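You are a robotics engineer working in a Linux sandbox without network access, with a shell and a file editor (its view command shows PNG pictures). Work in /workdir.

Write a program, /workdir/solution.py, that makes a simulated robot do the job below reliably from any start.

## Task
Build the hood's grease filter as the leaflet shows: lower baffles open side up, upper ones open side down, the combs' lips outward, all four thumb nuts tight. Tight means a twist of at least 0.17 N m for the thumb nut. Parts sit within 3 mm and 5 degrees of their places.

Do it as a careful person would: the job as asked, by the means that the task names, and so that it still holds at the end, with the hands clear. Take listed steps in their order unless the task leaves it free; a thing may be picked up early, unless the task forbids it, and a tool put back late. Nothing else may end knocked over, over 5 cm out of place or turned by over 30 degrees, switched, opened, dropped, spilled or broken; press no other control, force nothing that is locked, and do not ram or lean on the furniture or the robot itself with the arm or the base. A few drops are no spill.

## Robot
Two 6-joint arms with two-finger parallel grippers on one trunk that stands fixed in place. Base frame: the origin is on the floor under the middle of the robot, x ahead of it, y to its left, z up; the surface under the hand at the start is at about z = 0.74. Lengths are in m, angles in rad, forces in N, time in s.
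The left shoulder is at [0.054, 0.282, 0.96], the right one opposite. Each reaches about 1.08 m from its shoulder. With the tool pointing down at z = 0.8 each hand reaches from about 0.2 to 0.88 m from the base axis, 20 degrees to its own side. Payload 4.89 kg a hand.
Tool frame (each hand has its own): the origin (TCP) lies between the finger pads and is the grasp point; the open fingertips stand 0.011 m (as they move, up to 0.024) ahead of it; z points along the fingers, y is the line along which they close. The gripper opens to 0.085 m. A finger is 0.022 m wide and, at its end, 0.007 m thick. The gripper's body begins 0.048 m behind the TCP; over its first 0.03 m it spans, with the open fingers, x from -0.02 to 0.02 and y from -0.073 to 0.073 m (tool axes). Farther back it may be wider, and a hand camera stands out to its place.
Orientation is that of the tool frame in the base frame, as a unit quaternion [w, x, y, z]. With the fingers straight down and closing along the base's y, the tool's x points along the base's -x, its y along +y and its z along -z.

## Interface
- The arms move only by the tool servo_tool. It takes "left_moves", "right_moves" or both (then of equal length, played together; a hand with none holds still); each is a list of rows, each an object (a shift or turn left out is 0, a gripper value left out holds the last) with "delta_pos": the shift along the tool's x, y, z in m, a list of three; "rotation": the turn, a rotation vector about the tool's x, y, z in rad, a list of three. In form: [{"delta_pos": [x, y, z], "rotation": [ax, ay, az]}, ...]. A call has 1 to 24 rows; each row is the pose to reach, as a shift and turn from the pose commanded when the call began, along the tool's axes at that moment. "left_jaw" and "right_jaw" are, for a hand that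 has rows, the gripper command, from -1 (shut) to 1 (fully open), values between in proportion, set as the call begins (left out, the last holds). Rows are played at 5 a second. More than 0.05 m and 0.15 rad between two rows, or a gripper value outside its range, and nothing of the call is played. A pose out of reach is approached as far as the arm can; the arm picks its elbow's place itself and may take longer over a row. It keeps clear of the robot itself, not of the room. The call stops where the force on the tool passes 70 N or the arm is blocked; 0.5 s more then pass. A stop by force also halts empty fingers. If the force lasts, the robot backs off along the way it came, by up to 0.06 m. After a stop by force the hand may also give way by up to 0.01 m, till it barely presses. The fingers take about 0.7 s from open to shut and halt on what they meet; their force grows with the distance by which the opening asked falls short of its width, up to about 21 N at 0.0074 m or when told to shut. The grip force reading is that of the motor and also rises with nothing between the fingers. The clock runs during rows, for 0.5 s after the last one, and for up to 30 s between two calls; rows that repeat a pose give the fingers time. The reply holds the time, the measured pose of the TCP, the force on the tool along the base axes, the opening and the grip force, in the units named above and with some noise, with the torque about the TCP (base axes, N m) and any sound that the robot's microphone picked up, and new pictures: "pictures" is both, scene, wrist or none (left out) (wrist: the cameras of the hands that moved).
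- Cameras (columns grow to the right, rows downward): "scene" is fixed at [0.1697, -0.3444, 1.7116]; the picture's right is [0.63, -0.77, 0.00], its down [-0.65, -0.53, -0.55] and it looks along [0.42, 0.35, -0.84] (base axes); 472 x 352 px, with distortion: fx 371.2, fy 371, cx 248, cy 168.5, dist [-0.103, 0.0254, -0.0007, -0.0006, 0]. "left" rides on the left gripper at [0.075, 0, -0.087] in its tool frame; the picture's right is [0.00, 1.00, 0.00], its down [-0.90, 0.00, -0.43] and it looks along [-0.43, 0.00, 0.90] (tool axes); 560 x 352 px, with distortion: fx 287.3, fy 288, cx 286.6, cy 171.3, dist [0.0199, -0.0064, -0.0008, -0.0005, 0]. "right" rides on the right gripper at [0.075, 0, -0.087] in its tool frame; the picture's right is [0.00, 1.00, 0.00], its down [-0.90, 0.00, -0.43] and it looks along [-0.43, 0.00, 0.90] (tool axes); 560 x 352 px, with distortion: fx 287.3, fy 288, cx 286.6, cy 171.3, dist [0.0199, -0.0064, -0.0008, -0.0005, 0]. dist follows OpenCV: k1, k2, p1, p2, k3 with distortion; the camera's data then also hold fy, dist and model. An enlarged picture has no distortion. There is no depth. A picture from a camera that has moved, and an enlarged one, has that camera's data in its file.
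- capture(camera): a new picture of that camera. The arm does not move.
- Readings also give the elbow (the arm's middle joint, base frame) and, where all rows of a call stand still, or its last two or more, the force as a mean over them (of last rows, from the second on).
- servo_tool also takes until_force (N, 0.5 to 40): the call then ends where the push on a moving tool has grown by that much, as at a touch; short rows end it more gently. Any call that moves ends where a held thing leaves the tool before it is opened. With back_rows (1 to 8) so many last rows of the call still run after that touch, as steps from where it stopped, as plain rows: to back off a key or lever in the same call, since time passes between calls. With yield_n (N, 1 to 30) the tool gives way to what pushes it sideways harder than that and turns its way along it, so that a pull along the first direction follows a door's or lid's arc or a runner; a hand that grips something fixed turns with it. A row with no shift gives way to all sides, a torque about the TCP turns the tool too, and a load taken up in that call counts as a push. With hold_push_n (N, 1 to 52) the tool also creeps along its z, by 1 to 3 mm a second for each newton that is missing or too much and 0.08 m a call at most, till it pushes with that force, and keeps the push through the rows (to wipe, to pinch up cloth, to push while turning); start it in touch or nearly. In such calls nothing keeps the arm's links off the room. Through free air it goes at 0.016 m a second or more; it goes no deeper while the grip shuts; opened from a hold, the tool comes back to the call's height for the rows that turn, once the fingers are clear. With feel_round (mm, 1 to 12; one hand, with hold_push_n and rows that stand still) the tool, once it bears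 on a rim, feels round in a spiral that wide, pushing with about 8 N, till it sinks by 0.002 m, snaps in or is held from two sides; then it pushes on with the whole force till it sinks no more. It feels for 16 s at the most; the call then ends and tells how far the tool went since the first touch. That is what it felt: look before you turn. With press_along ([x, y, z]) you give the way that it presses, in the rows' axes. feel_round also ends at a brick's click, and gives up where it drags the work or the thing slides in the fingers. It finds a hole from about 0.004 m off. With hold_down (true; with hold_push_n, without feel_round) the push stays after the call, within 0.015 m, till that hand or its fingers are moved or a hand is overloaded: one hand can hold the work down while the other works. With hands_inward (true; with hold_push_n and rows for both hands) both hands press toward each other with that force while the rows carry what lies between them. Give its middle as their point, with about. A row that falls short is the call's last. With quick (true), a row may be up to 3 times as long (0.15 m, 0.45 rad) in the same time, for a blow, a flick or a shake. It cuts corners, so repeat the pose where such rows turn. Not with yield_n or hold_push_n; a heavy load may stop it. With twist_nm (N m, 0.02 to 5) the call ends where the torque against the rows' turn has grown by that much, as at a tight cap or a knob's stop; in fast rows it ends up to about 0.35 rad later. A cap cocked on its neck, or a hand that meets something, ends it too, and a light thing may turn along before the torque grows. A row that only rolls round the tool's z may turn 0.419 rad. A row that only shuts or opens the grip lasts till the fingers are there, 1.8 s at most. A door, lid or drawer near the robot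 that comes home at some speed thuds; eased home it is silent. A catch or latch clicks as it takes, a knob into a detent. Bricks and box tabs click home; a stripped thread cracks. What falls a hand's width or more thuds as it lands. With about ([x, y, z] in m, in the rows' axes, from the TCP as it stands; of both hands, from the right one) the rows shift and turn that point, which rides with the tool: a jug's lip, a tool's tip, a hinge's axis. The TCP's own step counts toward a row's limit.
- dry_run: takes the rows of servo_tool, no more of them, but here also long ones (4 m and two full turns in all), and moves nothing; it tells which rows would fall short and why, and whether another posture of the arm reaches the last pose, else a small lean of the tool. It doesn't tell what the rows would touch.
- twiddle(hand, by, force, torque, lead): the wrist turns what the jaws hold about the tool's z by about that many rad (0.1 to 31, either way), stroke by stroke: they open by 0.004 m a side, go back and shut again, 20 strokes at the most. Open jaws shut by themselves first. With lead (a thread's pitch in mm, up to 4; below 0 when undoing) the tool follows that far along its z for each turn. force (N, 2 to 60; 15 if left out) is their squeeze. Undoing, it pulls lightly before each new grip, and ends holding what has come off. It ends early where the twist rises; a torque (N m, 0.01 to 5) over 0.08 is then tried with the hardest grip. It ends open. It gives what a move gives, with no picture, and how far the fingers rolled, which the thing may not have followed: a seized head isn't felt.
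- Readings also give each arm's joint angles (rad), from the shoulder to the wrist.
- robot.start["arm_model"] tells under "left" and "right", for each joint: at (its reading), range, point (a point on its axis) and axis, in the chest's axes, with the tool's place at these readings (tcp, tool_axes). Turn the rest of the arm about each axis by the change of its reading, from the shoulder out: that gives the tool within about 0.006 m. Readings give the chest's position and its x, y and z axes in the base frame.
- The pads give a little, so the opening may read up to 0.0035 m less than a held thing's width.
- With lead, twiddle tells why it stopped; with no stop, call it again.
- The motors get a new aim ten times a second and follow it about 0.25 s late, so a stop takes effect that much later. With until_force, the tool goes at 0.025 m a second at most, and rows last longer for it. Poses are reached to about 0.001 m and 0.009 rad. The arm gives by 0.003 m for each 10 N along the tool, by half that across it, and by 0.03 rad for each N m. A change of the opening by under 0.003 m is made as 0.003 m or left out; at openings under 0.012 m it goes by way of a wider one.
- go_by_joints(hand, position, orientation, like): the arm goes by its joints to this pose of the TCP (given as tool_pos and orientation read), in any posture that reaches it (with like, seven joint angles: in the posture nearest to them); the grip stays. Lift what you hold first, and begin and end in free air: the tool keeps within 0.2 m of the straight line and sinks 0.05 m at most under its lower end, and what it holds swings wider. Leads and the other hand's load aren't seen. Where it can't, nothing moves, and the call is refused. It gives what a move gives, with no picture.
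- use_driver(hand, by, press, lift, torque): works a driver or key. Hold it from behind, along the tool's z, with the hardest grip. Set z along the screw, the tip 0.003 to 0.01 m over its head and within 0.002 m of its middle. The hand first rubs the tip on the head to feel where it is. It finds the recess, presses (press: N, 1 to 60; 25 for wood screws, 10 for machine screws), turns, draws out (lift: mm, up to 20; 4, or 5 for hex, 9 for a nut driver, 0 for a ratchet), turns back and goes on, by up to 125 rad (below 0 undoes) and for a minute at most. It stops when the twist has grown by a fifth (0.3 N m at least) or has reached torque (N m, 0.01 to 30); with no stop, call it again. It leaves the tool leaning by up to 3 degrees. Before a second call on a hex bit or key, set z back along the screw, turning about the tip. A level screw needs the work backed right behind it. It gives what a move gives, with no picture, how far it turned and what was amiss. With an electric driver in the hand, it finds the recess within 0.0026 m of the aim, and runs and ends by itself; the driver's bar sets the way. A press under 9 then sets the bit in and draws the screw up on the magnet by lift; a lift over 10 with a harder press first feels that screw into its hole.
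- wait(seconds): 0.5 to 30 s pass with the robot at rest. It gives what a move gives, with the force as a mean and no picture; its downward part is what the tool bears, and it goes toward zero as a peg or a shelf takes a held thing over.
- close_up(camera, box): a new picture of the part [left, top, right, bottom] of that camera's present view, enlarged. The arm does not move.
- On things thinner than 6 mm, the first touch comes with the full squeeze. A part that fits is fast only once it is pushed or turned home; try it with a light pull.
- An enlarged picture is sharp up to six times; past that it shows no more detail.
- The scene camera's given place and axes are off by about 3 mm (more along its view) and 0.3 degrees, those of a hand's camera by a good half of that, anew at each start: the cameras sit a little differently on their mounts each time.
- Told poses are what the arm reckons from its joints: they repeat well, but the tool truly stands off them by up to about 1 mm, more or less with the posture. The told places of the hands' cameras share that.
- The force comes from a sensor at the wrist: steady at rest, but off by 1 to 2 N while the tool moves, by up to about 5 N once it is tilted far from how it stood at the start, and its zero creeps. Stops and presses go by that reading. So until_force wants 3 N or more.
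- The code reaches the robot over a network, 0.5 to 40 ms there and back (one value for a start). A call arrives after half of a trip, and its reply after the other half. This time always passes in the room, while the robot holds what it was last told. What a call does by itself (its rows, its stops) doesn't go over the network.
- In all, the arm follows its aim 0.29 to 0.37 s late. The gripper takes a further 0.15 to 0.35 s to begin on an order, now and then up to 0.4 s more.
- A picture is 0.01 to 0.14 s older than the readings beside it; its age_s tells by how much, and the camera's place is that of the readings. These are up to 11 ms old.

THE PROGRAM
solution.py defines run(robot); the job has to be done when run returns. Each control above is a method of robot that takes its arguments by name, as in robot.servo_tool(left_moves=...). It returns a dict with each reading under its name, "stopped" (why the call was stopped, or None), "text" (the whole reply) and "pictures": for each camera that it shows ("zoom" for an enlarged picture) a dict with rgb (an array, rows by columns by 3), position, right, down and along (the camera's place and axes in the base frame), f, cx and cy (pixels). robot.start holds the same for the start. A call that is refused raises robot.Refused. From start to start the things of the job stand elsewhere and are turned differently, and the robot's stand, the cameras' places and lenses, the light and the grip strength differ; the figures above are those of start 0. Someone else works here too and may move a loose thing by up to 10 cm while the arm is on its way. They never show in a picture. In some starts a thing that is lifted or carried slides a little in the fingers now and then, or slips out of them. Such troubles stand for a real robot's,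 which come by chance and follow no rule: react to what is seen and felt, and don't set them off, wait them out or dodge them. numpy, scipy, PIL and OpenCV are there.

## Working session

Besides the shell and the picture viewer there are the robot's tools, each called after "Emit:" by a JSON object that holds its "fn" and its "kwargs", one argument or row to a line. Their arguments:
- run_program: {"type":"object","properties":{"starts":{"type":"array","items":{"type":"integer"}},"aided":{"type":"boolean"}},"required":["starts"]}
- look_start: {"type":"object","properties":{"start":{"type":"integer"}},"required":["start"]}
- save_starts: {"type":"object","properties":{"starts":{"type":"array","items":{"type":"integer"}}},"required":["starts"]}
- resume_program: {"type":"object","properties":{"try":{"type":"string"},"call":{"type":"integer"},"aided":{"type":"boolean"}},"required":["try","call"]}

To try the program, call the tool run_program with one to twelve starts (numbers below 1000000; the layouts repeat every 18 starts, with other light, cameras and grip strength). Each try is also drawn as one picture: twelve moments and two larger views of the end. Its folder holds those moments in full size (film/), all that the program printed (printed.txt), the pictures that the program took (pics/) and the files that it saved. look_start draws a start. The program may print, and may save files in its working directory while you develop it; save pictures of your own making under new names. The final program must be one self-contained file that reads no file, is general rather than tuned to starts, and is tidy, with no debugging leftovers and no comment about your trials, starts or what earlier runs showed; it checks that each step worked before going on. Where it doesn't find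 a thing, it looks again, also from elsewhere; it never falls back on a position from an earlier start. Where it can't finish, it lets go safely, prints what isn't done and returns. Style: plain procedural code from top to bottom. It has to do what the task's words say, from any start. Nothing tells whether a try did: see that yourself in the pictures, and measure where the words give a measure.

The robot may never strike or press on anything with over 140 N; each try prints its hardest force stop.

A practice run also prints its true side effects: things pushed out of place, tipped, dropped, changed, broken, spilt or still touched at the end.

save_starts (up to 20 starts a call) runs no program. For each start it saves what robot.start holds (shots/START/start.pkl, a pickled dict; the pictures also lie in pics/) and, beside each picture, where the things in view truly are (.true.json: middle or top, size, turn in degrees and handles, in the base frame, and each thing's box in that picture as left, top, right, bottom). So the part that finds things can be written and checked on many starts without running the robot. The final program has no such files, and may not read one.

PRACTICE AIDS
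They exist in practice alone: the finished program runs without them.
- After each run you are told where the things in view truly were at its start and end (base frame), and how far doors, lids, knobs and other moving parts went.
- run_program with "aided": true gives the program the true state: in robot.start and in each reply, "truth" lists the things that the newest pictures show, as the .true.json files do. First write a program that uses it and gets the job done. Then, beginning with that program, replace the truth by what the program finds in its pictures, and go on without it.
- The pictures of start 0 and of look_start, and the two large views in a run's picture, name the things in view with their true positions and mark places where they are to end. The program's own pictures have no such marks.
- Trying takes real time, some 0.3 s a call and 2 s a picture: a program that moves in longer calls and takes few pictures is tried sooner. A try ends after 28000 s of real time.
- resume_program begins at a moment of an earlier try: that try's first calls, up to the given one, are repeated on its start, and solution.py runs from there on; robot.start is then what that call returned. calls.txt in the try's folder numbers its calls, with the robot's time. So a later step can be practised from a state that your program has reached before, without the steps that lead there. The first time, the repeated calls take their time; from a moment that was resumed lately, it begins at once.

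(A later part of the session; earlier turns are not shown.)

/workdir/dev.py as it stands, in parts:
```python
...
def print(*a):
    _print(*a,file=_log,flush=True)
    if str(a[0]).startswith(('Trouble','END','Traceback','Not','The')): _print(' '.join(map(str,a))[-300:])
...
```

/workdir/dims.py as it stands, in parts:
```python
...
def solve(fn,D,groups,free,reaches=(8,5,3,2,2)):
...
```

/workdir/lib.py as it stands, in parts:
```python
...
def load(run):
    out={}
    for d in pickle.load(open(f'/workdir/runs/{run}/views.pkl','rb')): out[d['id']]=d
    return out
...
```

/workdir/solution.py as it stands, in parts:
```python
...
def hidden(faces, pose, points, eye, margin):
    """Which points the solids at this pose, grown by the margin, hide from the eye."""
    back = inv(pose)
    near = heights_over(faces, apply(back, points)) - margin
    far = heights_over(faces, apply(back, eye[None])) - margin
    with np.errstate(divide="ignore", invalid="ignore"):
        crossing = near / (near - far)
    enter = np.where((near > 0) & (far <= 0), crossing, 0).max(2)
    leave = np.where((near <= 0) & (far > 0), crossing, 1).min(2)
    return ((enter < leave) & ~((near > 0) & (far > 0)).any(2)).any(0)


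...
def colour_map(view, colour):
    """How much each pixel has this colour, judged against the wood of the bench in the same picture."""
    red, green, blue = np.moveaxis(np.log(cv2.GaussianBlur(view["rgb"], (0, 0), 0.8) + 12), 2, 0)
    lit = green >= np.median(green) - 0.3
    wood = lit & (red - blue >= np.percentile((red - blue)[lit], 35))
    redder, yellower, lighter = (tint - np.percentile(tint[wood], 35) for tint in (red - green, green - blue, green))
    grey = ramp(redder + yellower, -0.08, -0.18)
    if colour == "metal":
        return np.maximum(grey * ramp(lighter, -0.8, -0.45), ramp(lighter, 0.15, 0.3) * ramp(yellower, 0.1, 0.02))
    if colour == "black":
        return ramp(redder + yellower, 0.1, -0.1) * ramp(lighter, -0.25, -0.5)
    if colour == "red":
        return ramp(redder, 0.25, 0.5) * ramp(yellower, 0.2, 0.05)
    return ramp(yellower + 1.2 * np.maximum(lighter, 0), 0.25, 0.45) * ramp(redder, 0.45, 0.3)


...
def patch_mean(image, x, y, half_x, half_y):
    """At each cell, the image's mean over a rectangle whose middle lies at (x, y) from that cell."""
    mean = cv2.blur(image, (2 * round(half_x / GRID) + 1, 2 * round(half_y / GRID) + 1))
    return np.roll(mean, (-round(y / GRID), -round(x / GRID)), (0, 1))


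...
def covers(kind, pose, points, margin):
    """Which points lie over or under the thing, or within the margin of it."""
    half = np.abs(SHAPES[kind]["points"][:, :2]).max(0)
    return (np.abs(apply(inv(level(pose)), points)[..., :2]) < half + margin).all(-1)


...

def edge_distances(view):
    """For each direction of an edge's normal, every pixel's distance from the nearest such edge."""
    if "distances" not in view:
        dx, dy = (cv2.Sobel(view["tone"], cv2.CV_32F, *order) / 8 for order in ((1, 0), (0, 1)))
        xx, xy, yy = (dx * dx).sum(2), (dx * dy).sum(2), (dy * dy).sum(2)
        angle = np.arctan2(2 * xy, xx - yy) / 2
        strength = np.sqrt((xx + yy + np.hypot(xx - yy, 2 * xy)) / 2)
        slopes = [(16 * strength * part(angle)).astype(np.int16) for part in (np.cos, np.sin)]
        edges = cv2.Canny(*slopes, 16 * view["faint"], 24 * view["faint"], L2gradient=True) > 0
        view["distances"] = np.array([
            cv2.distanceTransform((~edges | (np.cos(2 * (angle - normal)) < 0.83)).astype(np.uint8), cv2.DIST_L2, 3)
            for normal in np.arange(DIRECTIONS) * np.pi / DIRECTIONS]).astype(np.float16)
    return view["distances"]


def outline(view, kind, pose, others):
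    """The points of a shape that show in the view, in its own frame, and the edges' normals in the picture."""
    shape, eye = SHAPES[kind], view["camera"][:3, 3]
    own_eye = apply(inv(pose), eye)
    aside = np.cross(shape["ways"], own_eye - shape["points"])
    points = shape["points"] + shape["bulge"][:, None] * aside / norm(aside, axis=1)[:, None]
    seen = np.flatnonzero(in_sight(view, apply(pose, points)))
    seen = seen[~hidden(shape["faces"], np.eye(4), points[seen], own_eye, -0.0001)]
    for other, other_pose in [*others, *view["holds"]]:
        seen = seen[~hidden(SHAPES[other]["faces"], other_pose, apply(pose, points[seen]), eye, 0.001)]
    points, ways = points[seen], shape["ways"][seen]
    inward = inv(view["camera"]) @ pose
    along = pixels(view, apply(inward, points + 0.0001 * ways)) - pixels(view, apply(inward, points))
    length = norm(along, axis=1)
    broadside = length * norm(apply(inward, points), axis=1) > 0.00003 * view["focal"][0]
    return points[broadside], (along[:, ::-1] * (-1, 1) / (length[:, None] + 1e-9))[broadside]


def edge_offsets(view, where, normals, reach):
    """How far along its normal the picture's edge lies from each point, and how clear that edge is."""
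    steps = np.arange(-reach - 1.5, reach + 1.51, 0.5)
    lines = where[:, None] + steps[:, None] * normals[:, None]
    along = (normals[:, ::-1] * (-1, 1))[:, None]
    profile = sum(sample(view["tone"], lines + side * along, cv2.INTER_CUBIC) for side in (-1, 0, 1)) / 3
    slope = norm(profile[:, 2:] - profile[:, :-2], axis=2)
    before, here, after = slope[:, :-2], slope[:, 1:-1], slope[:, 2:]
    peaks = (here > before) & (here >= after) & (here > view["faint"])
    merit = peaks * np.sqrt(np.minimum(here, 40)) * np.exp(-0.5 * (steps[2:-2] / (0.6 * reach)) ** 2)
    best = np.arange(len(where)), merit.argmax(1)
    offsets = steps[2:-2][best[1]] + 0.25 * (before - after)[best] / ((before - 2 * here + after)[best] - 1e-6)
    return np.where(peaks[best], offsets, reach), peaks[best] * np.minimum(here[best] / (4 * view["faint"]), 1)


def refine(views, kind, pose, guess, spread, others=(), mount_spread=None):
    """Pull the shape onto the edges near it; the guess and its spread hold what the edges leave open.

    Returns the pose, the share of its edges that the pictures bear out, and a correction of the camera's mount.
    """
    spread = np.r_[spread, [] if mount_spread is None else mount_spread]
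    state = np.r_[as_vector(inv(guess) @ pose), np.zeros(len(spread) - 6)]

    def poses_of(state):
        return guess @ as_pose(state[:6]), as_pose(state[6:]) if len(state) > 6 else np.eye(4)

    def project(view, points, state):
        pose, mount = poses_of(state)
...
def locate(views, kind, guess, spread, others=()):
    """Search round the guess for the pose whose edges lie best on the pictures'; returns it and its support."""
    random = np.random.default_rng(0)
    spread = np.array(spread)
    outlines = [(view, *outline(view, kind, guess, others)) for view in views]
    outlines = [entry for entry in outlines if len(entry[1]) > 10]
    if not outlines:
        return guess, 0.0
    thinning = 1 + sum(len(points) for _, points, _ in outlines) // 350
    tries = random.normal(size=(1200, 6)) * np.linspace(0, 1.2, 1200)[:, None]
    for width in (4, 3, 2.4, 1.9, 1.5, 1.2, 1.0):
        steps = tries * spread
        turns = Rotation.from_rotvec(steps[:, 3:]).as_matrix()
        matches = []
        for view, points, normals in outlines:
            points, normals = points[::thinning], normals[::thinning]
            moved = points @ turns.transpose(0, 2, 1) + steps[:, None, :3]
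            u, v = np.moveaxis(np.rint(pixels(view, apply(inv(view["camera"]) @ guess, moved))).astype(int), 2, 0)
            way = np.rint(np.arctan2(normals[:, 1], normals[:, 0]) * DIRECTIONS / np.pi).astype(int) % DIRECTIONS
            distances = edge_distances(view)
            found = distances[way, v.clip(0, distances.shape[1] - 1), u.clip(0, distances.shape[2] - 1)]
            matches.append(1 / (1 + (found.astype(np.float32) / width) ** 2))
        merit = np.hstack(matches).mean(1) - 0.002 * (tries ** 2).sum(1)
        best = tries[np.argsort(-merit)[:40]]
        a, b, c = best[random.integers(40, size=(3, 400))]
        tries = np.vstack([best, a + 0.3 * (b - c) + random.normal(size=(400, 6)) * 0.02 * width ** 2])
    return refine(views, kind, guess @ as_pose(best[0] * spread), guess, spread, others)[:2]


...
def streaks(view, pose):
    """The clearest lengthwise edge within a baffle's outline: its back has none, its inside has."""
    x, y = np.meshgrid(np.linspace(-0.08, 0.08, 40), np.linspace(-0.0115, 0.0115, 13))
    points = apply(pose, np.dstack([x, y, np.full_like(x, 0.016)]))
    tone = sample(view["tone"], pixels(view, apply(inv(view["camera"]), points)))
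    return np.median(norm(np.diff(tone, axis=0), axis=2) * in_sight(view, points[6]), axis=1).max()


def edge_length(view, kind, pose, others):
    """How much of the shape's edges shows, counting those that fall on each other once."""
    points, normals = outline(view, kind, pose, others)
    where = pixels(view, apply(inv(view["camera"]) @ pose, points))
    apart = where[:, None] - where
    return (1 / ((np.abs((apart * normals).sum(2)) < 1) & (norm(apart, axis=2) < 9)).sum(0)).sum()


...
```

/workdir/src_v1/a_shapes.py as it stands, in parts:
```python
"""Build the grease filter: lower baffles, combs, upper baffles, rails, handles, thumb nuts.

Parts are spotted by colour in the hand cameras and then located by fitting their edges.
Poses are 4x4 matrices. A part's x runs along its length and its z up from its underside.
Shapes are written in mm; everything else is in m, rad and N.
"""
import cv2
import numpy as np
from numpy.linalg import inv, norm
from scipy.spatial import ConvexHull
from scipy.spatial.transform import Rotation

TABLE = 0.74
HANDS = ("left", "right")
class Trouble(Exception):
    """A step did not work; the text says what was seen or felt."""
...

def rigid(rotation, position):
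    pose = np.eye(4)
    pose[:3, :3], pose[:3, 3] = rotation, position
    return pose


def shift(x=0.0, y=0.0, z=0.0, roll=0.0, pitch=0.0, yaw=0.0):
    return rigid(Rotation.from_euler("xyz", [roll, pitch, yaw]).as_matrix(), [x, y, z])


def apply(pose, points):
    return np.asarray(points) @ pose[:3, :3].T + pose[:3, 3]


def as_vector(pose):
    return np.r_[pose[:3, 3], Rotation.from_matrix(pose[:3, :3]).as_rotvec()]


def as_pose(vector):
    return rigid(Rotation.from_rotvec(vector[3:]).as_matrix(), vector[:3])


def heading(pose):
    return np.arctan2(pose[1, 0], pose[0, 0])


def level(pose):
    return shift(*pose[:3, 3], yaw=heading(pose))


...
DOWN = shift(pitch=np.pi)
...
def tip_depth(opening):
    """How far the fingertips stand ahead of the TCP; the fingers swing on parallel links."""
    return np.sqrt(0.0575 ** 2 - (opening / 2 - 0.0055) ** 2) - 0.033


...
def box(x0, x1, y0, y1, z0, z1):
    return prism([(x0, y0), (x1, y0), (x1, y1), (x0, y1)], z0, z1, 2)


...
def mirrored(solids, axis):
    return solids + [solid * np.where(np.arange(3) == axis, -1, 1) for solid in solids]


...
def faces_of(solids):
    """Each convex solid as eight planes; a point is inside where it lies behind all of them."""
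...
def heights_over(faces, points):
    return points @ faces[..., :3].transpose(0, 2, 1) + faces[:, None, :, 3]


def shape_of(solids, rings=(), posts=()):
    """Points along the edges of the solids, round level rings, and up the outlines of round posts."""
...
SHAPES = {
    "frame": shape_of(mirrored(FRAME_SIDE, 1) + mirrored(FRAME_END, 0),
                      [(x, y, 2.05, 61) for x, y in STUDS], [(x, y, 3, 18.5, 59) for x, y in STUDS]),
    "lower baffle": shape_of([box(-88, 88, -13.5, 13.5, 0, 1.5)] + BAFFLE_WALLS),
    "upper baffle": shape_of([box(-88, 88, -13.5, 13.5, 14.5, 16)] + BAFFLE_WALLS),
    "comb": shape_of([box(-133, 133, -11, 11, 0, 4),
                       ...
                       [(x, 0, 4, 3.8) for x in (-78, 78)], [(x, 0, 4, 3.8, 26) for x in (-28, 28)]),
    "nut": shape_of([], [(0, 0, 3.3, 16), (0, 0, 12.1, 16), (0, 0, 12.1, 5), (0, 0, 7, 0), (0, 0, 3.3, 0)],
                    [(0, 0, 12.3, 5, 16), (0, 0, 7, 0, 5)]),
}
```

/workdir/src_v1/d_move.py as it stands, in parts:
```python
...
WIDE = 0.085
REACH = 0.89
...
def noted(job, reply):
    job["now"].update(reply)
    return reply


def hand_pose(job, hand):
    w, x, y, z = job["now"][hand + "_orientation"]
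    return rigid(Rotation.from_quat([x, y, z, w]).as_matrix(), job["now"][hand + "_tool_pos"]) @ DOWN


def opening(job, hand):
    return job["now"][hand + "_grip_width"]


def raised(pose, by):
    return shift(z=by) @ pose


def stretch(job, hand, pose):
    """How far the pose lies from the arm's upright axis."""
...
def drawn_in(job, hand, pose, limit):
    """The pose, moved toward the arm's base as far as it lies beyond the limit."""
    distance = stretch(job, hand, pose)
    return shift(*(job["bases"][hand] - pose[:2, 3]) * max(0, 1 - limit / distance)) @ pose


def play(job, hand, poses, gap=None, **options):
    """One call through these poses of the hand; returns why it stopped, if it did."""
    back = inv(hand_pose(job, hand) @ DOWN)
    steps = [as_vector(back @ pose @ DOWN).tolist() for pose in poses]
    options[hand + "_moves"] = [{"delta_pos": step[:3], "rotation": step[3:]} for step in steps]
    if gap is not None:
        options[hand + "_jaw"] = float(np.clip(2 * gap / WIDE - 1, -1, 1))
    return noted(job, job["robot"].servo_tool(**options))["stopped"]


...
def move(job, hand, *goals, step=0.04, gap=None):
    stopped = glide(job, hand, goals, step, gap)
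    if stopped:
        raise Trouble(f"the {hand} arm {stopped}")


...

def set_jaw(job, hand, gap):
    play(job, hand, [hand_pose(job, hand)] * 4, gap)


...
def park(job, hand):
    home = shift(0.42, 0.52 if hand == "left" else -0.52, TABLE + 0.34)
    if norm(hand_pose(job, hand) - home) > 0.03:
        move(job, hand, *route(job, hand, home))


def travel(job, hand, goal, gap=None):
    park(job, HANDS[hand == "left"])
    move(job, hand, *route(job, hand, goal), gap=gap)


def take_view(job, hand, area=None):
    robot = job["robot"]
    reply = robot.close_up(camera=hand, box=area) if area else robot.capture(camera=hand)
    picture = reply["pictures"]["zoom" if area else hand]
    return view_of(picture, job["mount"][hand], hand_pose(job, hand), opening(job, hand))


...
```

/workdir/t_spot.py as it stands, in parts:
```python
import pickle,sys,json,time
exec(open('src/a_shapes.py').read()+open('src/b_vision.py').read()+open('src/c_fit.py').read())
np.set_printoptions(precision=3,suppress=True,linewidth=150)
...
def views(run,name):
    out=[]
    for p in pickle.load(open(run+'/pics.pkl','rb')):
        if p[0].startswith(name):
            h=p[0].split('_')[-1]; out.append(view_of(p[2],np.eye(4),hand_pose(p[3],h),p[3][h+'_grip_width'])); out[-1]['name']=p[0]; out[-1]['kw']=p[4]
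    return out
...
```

View /workdir/pics/m.png

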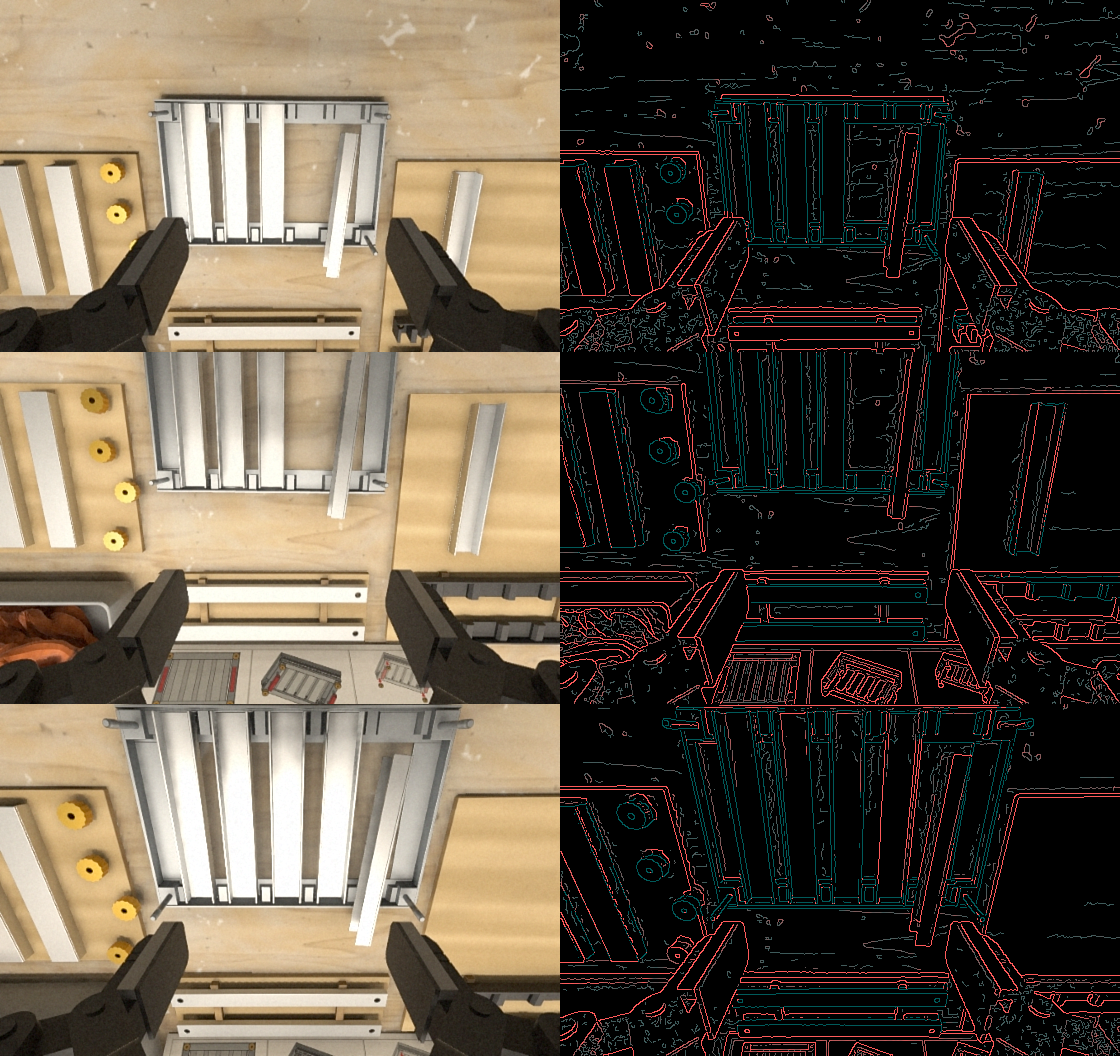

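```bash
cd /workdir; python3 - <<'E'
import re
p='src/a_shapes.py'; s=open(p).read()
s=s.replace('''Parts are spotted by colour in the hand cameras and then located by fitting their edges.
Poses are 4x4 matrices. A part's x runs along its length and its z up from its underside.
Shapes are written in mm; everything else is in m, rad and N.
"""
import cv2
import numpy as np
from numpy.linalg import inv, norm
from scipy.spatial import ConvexHull
''','''Parts are spotted by colour in the hand cameras and then located by fitting their edges.
Poses are 4x4 matrices. A part's x runs along its length and its z up from its underside.
Shapes are written in mm; everything else is in m, rad and N.
"""
import re

import cv2
import numpy as np
from numpy.linalg import inv, norm
from scipy.spatial import ConvexHull, cKDTree
''')
s=s.replace('''def level(pose):
    return shift(*pose[:3, 3], yaw=heading(pose))
''','''def angles(pose):
    return Rotation.from_matrix(pose[:3, :3]).as_euler("xyz")


def level(pose):
    return shift(*pose[:3, 3], yaw=heading(pose))


def raised(pose, by):
    return shift(z=by) @ pose


def upright(pose):
    return pose[2, 2] > 0.95
''')
s=s.replace('''    "nut": shape_of([], [(0, 0, 3.3, 16), (0, 0, 12.1, 16), (0, 0, 12.1, 5), (0, 0, 7, 0), (0, 0, 3.3, 0)],
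                    [(0, 0, 12.3, 5, 16), (0, 0, 7, 0, 5)]),
}
''','''    "nut": shape_of([], [(0, 0, 3.1, 16), (0, 0, 11.85, 16), (0, 0, 11.85, 5), (0, 0, 7, 0), (0, 0, 3.1, 0)],
                    [(0, 0, 12.05, 5, 16), (0, 0, 7, 0, 5)]),
}
# The two kinds of baffle are the same part; this turns the one into the other.
FLIP = shift(z=0.016, roll=np.pi)


def joined(things):
    """One shape for several things, each given as its kind and pose."""
    return {"points": np.vstack([apply(pose, SHAPES[kind]["points"]) for kind, pose in things]),
            "ways": np.vstack([SHAPES[kind]["ways"] @ pose[:3, :3].T for kind, pose in things]),
            "bulge": np.concatenate([SHAPES[kind]["bulge"] for kind, _ in things]),
            "faces": np.vstack([SHAPES[kind]["faces"] @ inv(pose) for kind, pose in things])}


def gripper_faces(opening):
    """A hull of the gripper in the tool's frame: fingertips, fingers, their links and the body."""
    w, tip = opening * 500, tip_depth(opening) * 1000
    finger = [box(-11.5, 11.5, w, w + 7.5, tip - 30, tip + 0.5), box(-11.5, 11.5, w, w + 12, tip - 30, tip - 5),
              box(-14, 14, w, w + 19, tip - 45, tip - 17), box(-21, 21, w, w + 35, -50, tip - 36)]
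    return faces_of(mirrored(finger, 1) + [box(-22, 22, -75, 75, -80, -47)])


WRIST_FACES = faces_of([box(20, 105, -30, 30, -125, -68), box(-45, 45, -45, 45, -250, -78)])
''')
open(p,'w').write(s)
E
cat > src/b_vision.py <<'E'


# ---------------------------------------------------------------- pictures

def view_of(picture, mount, hand_pose, opening):
    axes = Rotation.from_matrix(np.c_[picture["right"], picture["down"], picture["along"]]).as_matrix()
    rgb = picture["rgb"].astype(np.float32)
    tone = cv2.GaussianBlur(np.sqrt(rgb * 255), (0, 0), 0.7)
    faint = max(2.5, 2.2 * float(np.median(norm(np.diff(tone, axis=1), axis=2))))
    dx, dy = (cv2.Sobel(tone, cv2.CV_32F, *order) / 8 for order in ((1, 0), (0, 1)))
    xx, xy, yy = (dx * dx).sum(2), (dx * dy).sum(2), (dy * dy).sum(2)
    normal = np.arctan2(2 * xy, xx - yy) / 2
    strength = np.sqrt((xx + yy + np.hypot(xx - yy, 2 * xy)) / 2)
    slopes = [(16 * strength * part(normal)).astype(np.int16) for part in (np.cos, np.sin)]
    return {"camera": rigid(axes, picture["position"]) @ mount, "dist": picture["dist"],
            "focal": np.array([picture["f"], picture["fy"]]), "centre": np.array([picture["cx"], picture["cy"]]),
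            "rgb": rgb, "tone": tone, "faint": faint, "normal": normal,
            "edges": cv2.Canny(*slopes, 16 * faint, 24 * faint, L2gradient=True) > 0, "distances": None,
            "hand": hand_pose, "gripper": gripper_faces(opening), "holds": []}


def pixels(view, points, pose=np.eye(4)):
    """Where the points of a thing at this pose lie in the picture."""
    points = apply(inv(view["camera"]) @ pose, points)
    depth = np.maximum(points[..., 2], 0.001)
    x, y = points[..., 0] / depth, points[..., 1] / depth
    k1, k2, p1, p2 = view["dist"][:4]
    r = np.minimum(x * x + y * y, 2.5)
    gain = 1 + k1 * r + k2 * r * r
    bent = x * gain + 2 * p1 * x * y + p2 * (r + 2 * x * x), y * gain + p1 * (r + 2 * y * y) + 2 * p2 * x * y
    return np.stack(bent, -1) * view["focal"] + view["centre"]


def sample(image, where, method=cv2.INTER_LINEAR):
    where = where.astype(np.float32)
    return cv2.remap(image, where[..., 0], where[..., 1], method, borderMode=cv2.BORDER_REPLICATE)


def hidden(faces, pose, points, eye, margin):
    """Which points the solids at this pose, grown by the margin, hide from the eye."""
    back = inv(pose)
    near = heights_over(faces, apply(back, points)) - margin
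    far = heights_over(faces, apply(back, eye[None])) - margin
    with np.errstate(divide="ignore", invalid="ignore"):
        crossing = near / (near - far)
    enter = np.where((near > 0) & (far <= 0), crossing, 0).max(2)
    leave = np.where((near <= 0) & (far > 0), crossing, 1).min(2)
    return ((enter < leave) & ~((near > 0) & (far > 0)).any(2)).any(0)


def in_sight(view, points):
    where = pixels(view, points)
    inside = ((where > 4) & (where < np.array(view["rgb"].shape[1::-1]) - 5)).all(1)
    inside[inside] = ~hidden(view["gripper"], view["hand"] @ DOWN, points[inside], view["camera"][:3, 3], 0.001)
    return inside


# ---------------------------------------------------------------- spotting by colour

GRID = 0.002
# For each kind: its colour, the height at which that shows, and the half length and width of the patch.
PATCHES = {
    "frame": ("grey", 0.010, 0.136, 0.0925),
    "lower baffle": ("metal", 0.016, 0.088, 0.015),
    "upper baffle": ("metal", 0.020, 0.088, 0.015),
    "comb": ("black", 0.027, 0.133, 0.013),
    "rail": ("metal", 0.023, 0.134, 0.011),
    "handle": ("red", 0.041, 0.040, 0.008),
    "nut": ("brass", 0.021, 0.012, 0.012),
}


def ramp(value, zero, one):
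    return np.clip((value - zero) / (one - zero), 0, 1)


def colour_map(view, colour):
    """How much each pixel has this colour, judged against the wood of the bench in the same picture."""
    red, green, blue = np.moveaxis(np.log(cv2.GaussianBlur(view["rgb"], (0, 0), 0.8) + 12), 2, 0)
    lit = green >= np.median(green) - 0.3
    wood = lit & (red - blue >= np.percentile((red - blue)[lit], 35))
    redder, yellower, lighter = (tint - np.percentile(tint[wood], 35) for tint in (red - green, green - blue, green))
    glare = ramp(lighter, 0.15, 0.3) * ramp(yellower, 0.1, 0.02)
    metal = np.maximum(ramp(redder + yellower, -0.08, -0.18) * ramp(lighter, -0.8, -0.45), glare)
    black = ramp(redder + yellower, 0.1, -0.1) * ramp(lighter, -0.25, -0.5)
    brass = ramp(yellower + 1.2 * np.maximum(lighter, 0), 0.25, 0.45) * ramp(redder, 0.45, 0.3)
    return {"metal": metal, "black": black, "grey": np.maximum(metal, black), "brass": np.maximum(brass, 0.6 * glare),
            "red": ramp(redder, 0.25, 0.5) * ramp(yellower, 0.2, 0.05)}[colour]


def plan_view(views, images, height, middle, size, unseen=0.4):
    """The views' images as seen from straight above at this height over the bench, and the place of each cell."""
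    steps = (np.arange(size) - (size - 1) / 2) * GRID
    cells = np.stack(np.broadcast_arrays(middle[0] + steps[None], middle[1] + steps[:, None], TABLE + height), -1)
    total, weights = np.zeros((2, size, size), np.float32)
    for view, image in zip(views, images):
        coarse = cells[1::3, 1::3]
        seen = in_sight(view, coarse.reshape(-1, 3)).reshape(coarse.shape[:2]).astype(np.float32)
        seen = cv2.resize(cv2.erode(seen, np.ones((3, 3))), (size, size))
        ray = cells - view["camera"][:3, 3]
        weight = seen * (ray[..., 2] / norm(ray, axis=2)) ** 12
        total += weight * sample(image, pixels(view, cells))
        weights += weight
    return np.where(weights > 1e-6, total / (weights + 1e-9), unseen).astype(np.float32), cells


def patch_mean(image, x, y, half_x, half_y):
    """At each cell, the image's mean over a rectangle whose middle lies at (x, y) from that cell."""
    mean = cv2.blur(image, (2 * round(half_x / GRID) + 1, 2 * round(half_y / GRID) + 1))
    return np.roll(mean, (-round(y / GRID), -round(x / GRID)), (0, 1))


def colour_score(image, kind):
    """High where a patch of the kind's size has its colour and the ground round it has not."""
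    _, _, length, width = PATCHES[kind]
    if kind == "frame":
        bands = [patch_mean(image, 0, s * (width - 0.012), length, 0.010) for s in (-1, 1)]
        bands += [patch_mean(image, s * (length - 0.012), 0, 0.010, width) for s in (-1, 1)]
    else:
        bands = [patch_mean(image, s * length * 2 / 3, 0, length / 3 - 0.001, width - 0.002) for s in (-1, 0, 1)]
    sides = [patch_mean(image, 0, s * (width + 0.005), length, 0.003) for s in (-1, 1)]
    ends = [patch_mean(image, s * (length + 0.007), 0, 0.005, width) for s in (-1, 1)]
    return (np.min(bands, 0) + np.mean(bands, 0)) / 2 - 0.4 * sum(sides) - 0.3 * sum(ends)


def line_score(image, kind):
    """High where lines of the kind's length run within its width."""
    _, _, length, width = PATCHES[kind]
    lines = patch_mean(image, 0, 0, length, 0) ** 2
    return np.sqrt(np.abs(patch_mean(lines, 0, 0, 0, width + 0.002) + patch_mean(lines, 0, 0, 0, width + 0.008)))


def covers(kind, pose, points, margin):
    """Which points lie over or under the thing, or within the margin of it."""
    half = np.abs(SHAPES[kind]["points"][:, :2]).max(0)
    return (np.abs(apply(inv(level(pose)), points)[..., :2]) < half + margin).all(-1)


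def best_patches(image, cells, score_of, kind, radius, count, taken=()):
    """Up to count scores and rough poses within the radius, best first; the taken places are passed over."""
    size = len(image)
    best, best_turn = np.full((size, size), -1.0, np.float32), np.zeros((size, size))
    for degrees in range(0, 1 if kind == "nut" else 180, 3):
        turn = cv2.getRotationMatrix2D(((size - 1) / 2, (size - 1) / 2), degrees, 1)
        score = score_of(cv2.warpAffine(image, turn, (size, size)), kind).astype(np.float32)
        score = cv2.warpAffine(score, turn, (size, size), flags=cv2.INTER_LINEAR | cv2.WARP_INVERSE_MAP)
        best_turn[score > best] = np.radians(degrees)
        best = np.maximum(best, score)
    best[norm(cells - cells.mean((0, 1)), axis=2) > radius] = -1
    for other, pose in taken:
        best[covers(other, pose, cells, 0.005)] = -1
    found = []
    while len(found) < count and best.max() > 0.2:
        cell = np.unravel_index(best.argmax(), best.shape)
        pose = shift(*cells[cell], yaw=best_turn[cell])
        found.append((float(best[cell]), pose))
        best[covers(kind, pose, cells, 0.01)] = -1
    return found


def spot(views, kind, middle, radius, count, taken=()):
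    """Patches of the kind's colour and size on the bench."""
    colour, height, length, _ = PATCHES[kind]
    size = 6 * int((radius + length + 0.03) / GRID / 3)
    image, cells = plan_view(views, [colour_map(view, colour) for view in views], height, middle, size)
    return best_patches(image, cells, colour_score, kind, radius, count, taken)


def spot_edges(views, kind, middle, radius):
    """Bundles of edges in the kind's colour, on the bench or on top of other things."""
    colour, _, length, _ = PATCHES[kind]
    size = 6 * int((radius + length + 0.03) / GRID / 3)
    images = [5 * cv2.blur(view["edges"] * cv2.dilate(colour_map(view, colour), np.ones((5, 5))), (5, 5))
              for view in views]
    return [patch for height in (0.012, 0.028, 0.044, 0.06)
            for patch in best_patches(*plan_view(views, images, height, middle, size, 0), line_score, kind, radius, 2)]
E
cat > src/c_fit.py <<'E'


# ---------------------------------------------------------------- fitting edges

DIRECTIONS = 12


def edge_distances(view, where, normals):
    """For points in the picture, the distance to the nearest edge that runs their way."""
    if view["distances"] is None:
        others = [~view["edges"] | (np.cos(2 * (view["normal"] - normal)) < 0.83)
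                  for normal in np.arange(DIRECTIONS) * np.pi / DIRECTIONS]
        view["distances"] = np.array([cv2.distanceTransform(other.astype(np.uint8), cv2.DIST_L2, 3).clip(0, 250)
                                      for other in others], np.float16)
    way = np.rint(np.arctan2(normals[:, 1], normals[:, 0]) * DIRECTIONS / np.pi).astype(int) % DIRECTIONS
    cells = np.rint(where).astype(int).clip(0, np.array(view["edges"].shape[::-1]) - 1)
    return view["distances"][way, cells[..., 1], cells[..., 0]].astype(np.float32)


def outline(view, shape, pose, others=()):
    """The points of a shape that show in the view, in its own frame, and the edges' normals in the picture."""
    eye = view["camera"][:3, 3]
    own_eye = apply(inv(pose), eye)
    aside = np.cross(shape["ways"], own_eye - shape["points"])
    points = shape["points"] + shape["bulge"][:, None] * aside / norm(aside, axis=1)[:, None]
    seen = np.flatnonzero(in_sight(view, apply(pose, points)))
    seen = seen[~hidden(shape["faces"], np.eye(4), points[seen], own_eye, -0.0001)]
    for other, other_pose in [*others, *view["holds"]]:
        seen = seen[~hidden(SHAPES[other]["faces"], other_pose, apply(pose, points[seen]), eye, 0.001)]
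    points, ways = points[seen], shape["ways"][seen]
    along = pixels(view, points + 0.0001 * ways, pose) - pixels(view, points, pose)
    length = norm(along, axis=1)
    broadside = length * norm(points - own_eye, axis=1) > 0.00003 * view["focal"][0]
    return points[broadside], (along[:, ::-1] * (-1, 1) / (length[:, None] + 1e-9))[broadside]


def outlines_in(views, shape, pose, others=()):
    outlines = [(view, *outline(view, shape, pose, others)) for view in views]
    return [entry for entry in outlines if len(entry[1]) > 10]


def unexplained(view, things):
    """The view less the edges that these things account for."""
    edges = view["edges"].copy()
    for _, points, normals in outlines_in([view], joined(things), np.eye(4)):
        cells, where = np.argwhere(edges)[:, ::-1], pixels(view, points)
        apart, nearest = cKDTree(where).query(cells, 10)
        across = np.abs(((cells[:, None] - where[nearest]) * normals[nearest]).sum(2))
        turn = np.arctan2(normals[:, 1], normals[:, 0])[nearest] - view["normal"][edges][:, None]
        edges[view["edges"]] = ~((apart < 6) & (across < 2) & (np.cos(2 * turn) > 0.6)).any(1)
    return dict(view, edges=edges, distances=None)


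def edge_share(views, shape, pose):
    """The share of the shape's edges that lie on those left in the views."""
    hits = [edge_distances(view, pixels(view, points, pose), normals) < 1.5
            for view, points, normals in outlines_in(views, shape, pose)]
    return np.concatenate(hits).mean() if hits else 0.0


def edge_offsets(view, where, normals, reach):
    """How far along its normal the picture's edge lies from each point, and how clear that edge is."""
    steps = np.arange(-reach - 1.5, reach + 1.51, 0.5)
    lines = where[:, None] + steps[:, None] * normals[:, None]
    along = (normals[:, ::-1] * (-1, 1))[:, None]
    profile = sum(sample(view["tone"], lines + side * along, cv2.INTER_CUBIC) for side in (-1, 0, 1)) / 3
    slope = norm(profile[:, 2:] - profile[:, :-2], axis=2)
    before, here, after = slope[:, :-2], slope[:, 1:-1], slope[:, 2:]
    peaks = (here > before) & (here >= after) & (here > view["faint"])
    merit = peaks * np.sqrt(np.minimum(here, 40)) * np.exp(-0.5 * (steps[2:-2] / (0.6 * reach)) ** 2)
    best = np.arange(len(where)), merit.argmax(1)
    offsets = steps[2:-2][best[1]] + 0.25 * (before - after)[best] / ((before - 2 * here + after)[best] - 1e-6)
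    return np.where(peaks[best], offsets, reach), peaks[best] * np.minimum(here[best] / (4 * view["faint"]), 1)


def refine(views, shape, pose, guess, spread, others=(), mount_spread=()):
    """Pull the shape onto the edges near it; the guess and its spread hold what the edges leave open.

    Returns the pose, the share of its edges that the pictures bear out, and a correction of the camera's mount.
    """
    spread = np.r_[spread, mount_spread]
    state = np.r_[as_vector(inv(guess) @ pose), np.zeros(len(mount_spread))]

    def poses_of(state):
        return guess @ as_pose(state[:6]), as_pose(state[6:]) if mount_spread else np.eye(4)

    def project(view, points, state):
        pose, mount = poses_of(state)
        return pixels(dict(view, camera=view["camera"] @ mount), points, pose)

    support = 0.0
    for reach in ((6, 5, 4, 3) if mount_spread else ()) + (3, 2, 2, 1.5):
        if reach >= 3:
            outlines = outlines_in(views, shape, poses_of(state)[0], others)
        if not outlines:
            return pose, 0.0, np.eye(4)
        slopes, offsets, weights = [], [], []
        for view, points, normals in outlines:
            where = project(view, points, state)
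            offset, clear = edge_offsets(view, where, normals, reach)
            slopes.append(np.transpose([((project(view, points, state + step) - where) * normals).sum(1) / 1e-5
                                        for step in np.eye(len(state)) * 1e-5]) * spread)
            offsets.append(offset)
            weights.append(clear)
        slopes, offsets, weights = np.vstack(slopes), np.concatenate(offsets), np.concatenate(weights)
        change = np.zeros(len(state))
        for _ in range(4):
            trust = weights / (1 + ((offsets - slopes @ change) / (0.3 * reach)) ** 2)
            change = np.linalg.solve(slopes.T * trust @ slopes + np.eye(len(state)),
                                     slopes.T @ (trust * offsets) - state / spread)
        state = state + change * spread
        support = float(np.mean(np.sqrt(weights) * np.exp(-0.5 * ((offsets - slopes @ change) / 0.7) ** 2)))
    pose, mount = poses_of(state)
    return pose, support, mount


def locate(views, shape, guess, spread, others=()):
    """Search round the guess for the pose whose edges lie best on the pictures'; returns it and its support."""
    random = np.random.default_rng(0)
    spread = np.array(spread)
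    outlines = outlines_in(views, shape, guess, others)
    if not outlines:
        return guess, 0.0
    thinning = 1 + sum(len(points) for _, points, _ in outlines) // 350
    tries = random.normal(size=(1200, 6)) * np.linspace(0, 1.2, 1200)[:, None]
    for width in (4, 3, 2.4, 1.9, 1.5, 1.2, 1.0):
        steps = tries * spread
        turns = Rotation.from_rotvec(steps[:, 3:]).as_matrix()
        distances = []
        for view, points, normals in outlines:
            moved = points[::thinning] @ turns.transpose(0, 2, 1) + steps[:, None, :3]
            distances.append(edge_distances(view, pixels(view, moved, guess), normals[::thinning]))
        merit = (1 / (1 + (np.hstack(distances) / width) ** 2)).mean(1) - 0.002 * (tries ** 2).sum(1)
        best = tries[np.argsort(-merit)[:40]]
        a, b, c = best[random.integers(40, size=(3, 400))]
        tries = np.vstack([best, a + 0.3 * (b - c) + random.normal(size=(400, 6)) * 0.02 * width ** 2])
    return refine(views, shape, guess @ as_pose(best[0] * spread), guess, spread, others)[:2]


# How far a guess may be off: along x, y and z, then about them.
LYING = (0.004, 0.004, 0.005, 0.04, 0.04, 0.03)
FALLEN = (0.008, 0.006, 0.007, 0.2, 0.1, 0.1)
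ROLLED = (0.004, 0.004, 0.004, 0.1, 0.1, 0.001)
SLID = (0.004, 0.004, 0.0015, 0.001, 0.001, 0.015)
GRIPPED = (0.004, 0.0005, 0.002, 0.008, 0.04, 0.004)
SEATED = (0.001, 0.001, 0.001, 0.01, 0.01, 0.01)
# The height of each kind's middle over its underside; of a handle, that of its red bar.
MIDDLES = {"lower baffle": 0.008, "upper baffle": 0.008, "comb": 0.007, "rail": 0.004, "handle": 0.032, "nut": 0.0105}


def middle_of(kind, pose):
    return pose @ shift(z=MIDDLES[kind])


def streaks(view, middle):
    """The clearest lengthwise edge within a baffle's outline: its back has none, its inside has."""
    x, y = np.meshgrid(np.linspace(-0.08, 0.08, 40), np.linspace(-0.0115, 0.0115, 13))
    points = apply(middle, np.dstack([x, y, np.full_like(x, 0.008)]))
    tone = sample(view["tone"], pixels(view, points))
    return np.median(norm(np.diff(tone, axis=0), axis=2) * in_sight(view, points[6]), axis=1).max()


def edge_length(view, shape, pose):
    """How much of the shape's edges shows, counting those that fall on each other once."""
    points, normals = outline(view, shape, pose)
    where = pixels(view, points, pose)
    apart = where[:, None] - where
    return (1 / ((np.abs((apart * normals).sum(2)) < 1) & (norm(apart, axis=2) < 9)).sum(0)).sum()


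def best_fit(views, shape, fits):
    """Of several fits, the one that explains most."""
    return max(fits, key=lambda fit: (fit[1] - 0.4) * (
        sum(edge_length(view, shape, fit[0]) for view in views) if fit[1] > 0.4 else 1))


def fit_turned(views, kind, middle, turns, spread):
    """The best fit of a part whose middle lies about here and that is turned in one of these ways."""
    down = shift(z=-MIDDLES[kind])
    return best_fit(views, SHAPES[kind], [locate(views, SHAPES[kind], middle @ turn @ down, spread) for turn in turns])


def fit_lying(views, kind, guess):
    """Fit a part that lies about level. A baffle may prove to lie the other way up."""
    middle = middle_of(kind, guess)
    if kind == "nut":
        return fit_fallen(views, kind, guess)
    middle = shift(*middle[:3, 3], 0, *angles(middle)[1:])
    turns = [np.eye(4), shift(y=0.0036, yaw=np.pi)] if kind == "comb" else [np.eye(4)]
    if "baffle" in kind:
        back = fit_turned(views, "upper baffle", middle, turns, LYING)[0]
        is_open = max(streaks(view, middle_of(kind, back)) for view in views) > 8
        roll = 0 if is_open == (kind == "lower baffle") else np.pi
        turns = [shift(roll=roll + lean) for lean in (0, -0.4, 0.4)]
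    return fit_turned(views, kind, middle, turns, LYING)


def fit_fallen(views, kind, guess):
    """Fit a part that may lie in any way."""
    middle = middle_of(kind, guess)
    if kind == "nut":
        leans = [(0, 0), (np.pi, 0)] + [(tilt, turn * np.pi / 4) for tilt in (0.76, np.pi / 2) for turn in range(8)]
        return fit_turned(views, kind, shift(*middle[:3, 3]), [shift(pitch=p, yaw=y) for p, y in leans], ROLLED)
    rolls = np.arange(-1, 3 if kind == "rail" else 7) * np.pi / 4
    turns = [shift(roll=roll, yaw=yaw) for roll in rolls for yaw in ((0, np.pi) if kind == "comb" else (0,))]
    return fit_turned(views, kind, shift(*middle[:3, 3], 0, *angles(middle)[1:]), turns, FALLEN)
E
python3 - <<'E'
p='/workdir/src/d_move.py'; s=open(p).read()
s=s.replace('''def raised(pose, by):
    return shift(z=by) @ pose


''','''def other_hand(hand):
    return HANDS[hand == "left"]


def side_of(hand):
    return 1 if hand == "left" else -1


''')
s=s.replace('''    return noted(job, job["robot"].servo_tool(**options))["stopped"]
''','''    stopped = noted(job, job["robot"].servo_tool(**options))["stopped"]
    if hand in job["held"] and gap is None and ("left the tool" in (stopped or "") or opening(job, hand) < 0.002):
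        raise Trouble(f"the {released(job, hand)} slipped out of the {hand} hand")
    return stopped
''')
s=s.replace('''def play(job, hand, poses''','''def released(job, hand):
    """Note that the hand no longer holds its part, and where that was last; returns its kind."""
    kind, held = job["held"].pop(hand)
    job["last"] = hand_pose(job, hand) @ held
    return kind


def play(job, hand, poses''')
s=s.replace('''def set_jaw(job''','''def rise(job, hand, by=0.05):
    move(job, hand, raised(hand_pose(job, hand), by), step=0.02)


def set_jaw(job''')
s=s.replace('''    home = shift(0.42, 0.52 if hand == "left" else -0.52, TABLE + 0.34)''','''    home = shift(0.42, 0.52 * side_of(hand), TABLE + 0.34)''')
s=s.replace('''park(job, HANDS[hand == "left"])''','''park(job, other_hand(hand))''')
i=s.index('def take_view')
s=s[:i]+'''def take_view(job, hand):
    picture = job["robot"].capture(camera=hand)["pictures"][hand]
    return view_of(picture, job["mount"][hand], hand_pose(job, hand), opening(job, hand))


def view_from(job, hand, point, height, yaw=0.0, lean=0.0):
    """A picture from this height over the point, which then shows a little above the picture's middle."""
    camera = shift(*point, yaw=yaw) @ shift(-height * np.tan(0.24 - lean), 0, height, pitch=lean)
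    pose = drawn_in(job, hand, camera @ shift(0.075, 0, -0.087), REACH - 0.03)
    travel(job, hand, raised(pose, max(0, TABLE + 0.12 - pose[2, 3])), WIDE)
    return take_view(job, hand)
'''
open(p,'w').write(s)
E
python3 -c "
import pickle
d=pickle.load(open('/workdir/runs/017_start9/views.pkl','rb'))[0]; print(d['pic'].keys())"; grep -n "STOP\|fingers rolled" runs/017_start2/log.txt | grep -v "as much as" | cut -c1-200
```

```text
dict_keys(['position', 'right', 'down', 'along', 'f', 'cx', 'cy', 'fy', 'dist', 'model', 'age_s'])
208:   #441 t946 STOP the twist at the wrist rose to the torque asked for
244:   #519 t1232 STOP it turns too hard, or the strokes slip, at about 0.21 N m
257:   #548 t1437 STOP the twist at the wrist rose to the torque asked for
264:   #559 t1458 STOP stopped in row 4 (right hand): the held thing left the tool; the commanded pose is now the measured one
280:   #591 t1665 STOP the twist at the wrist rose to the torque asked for
```

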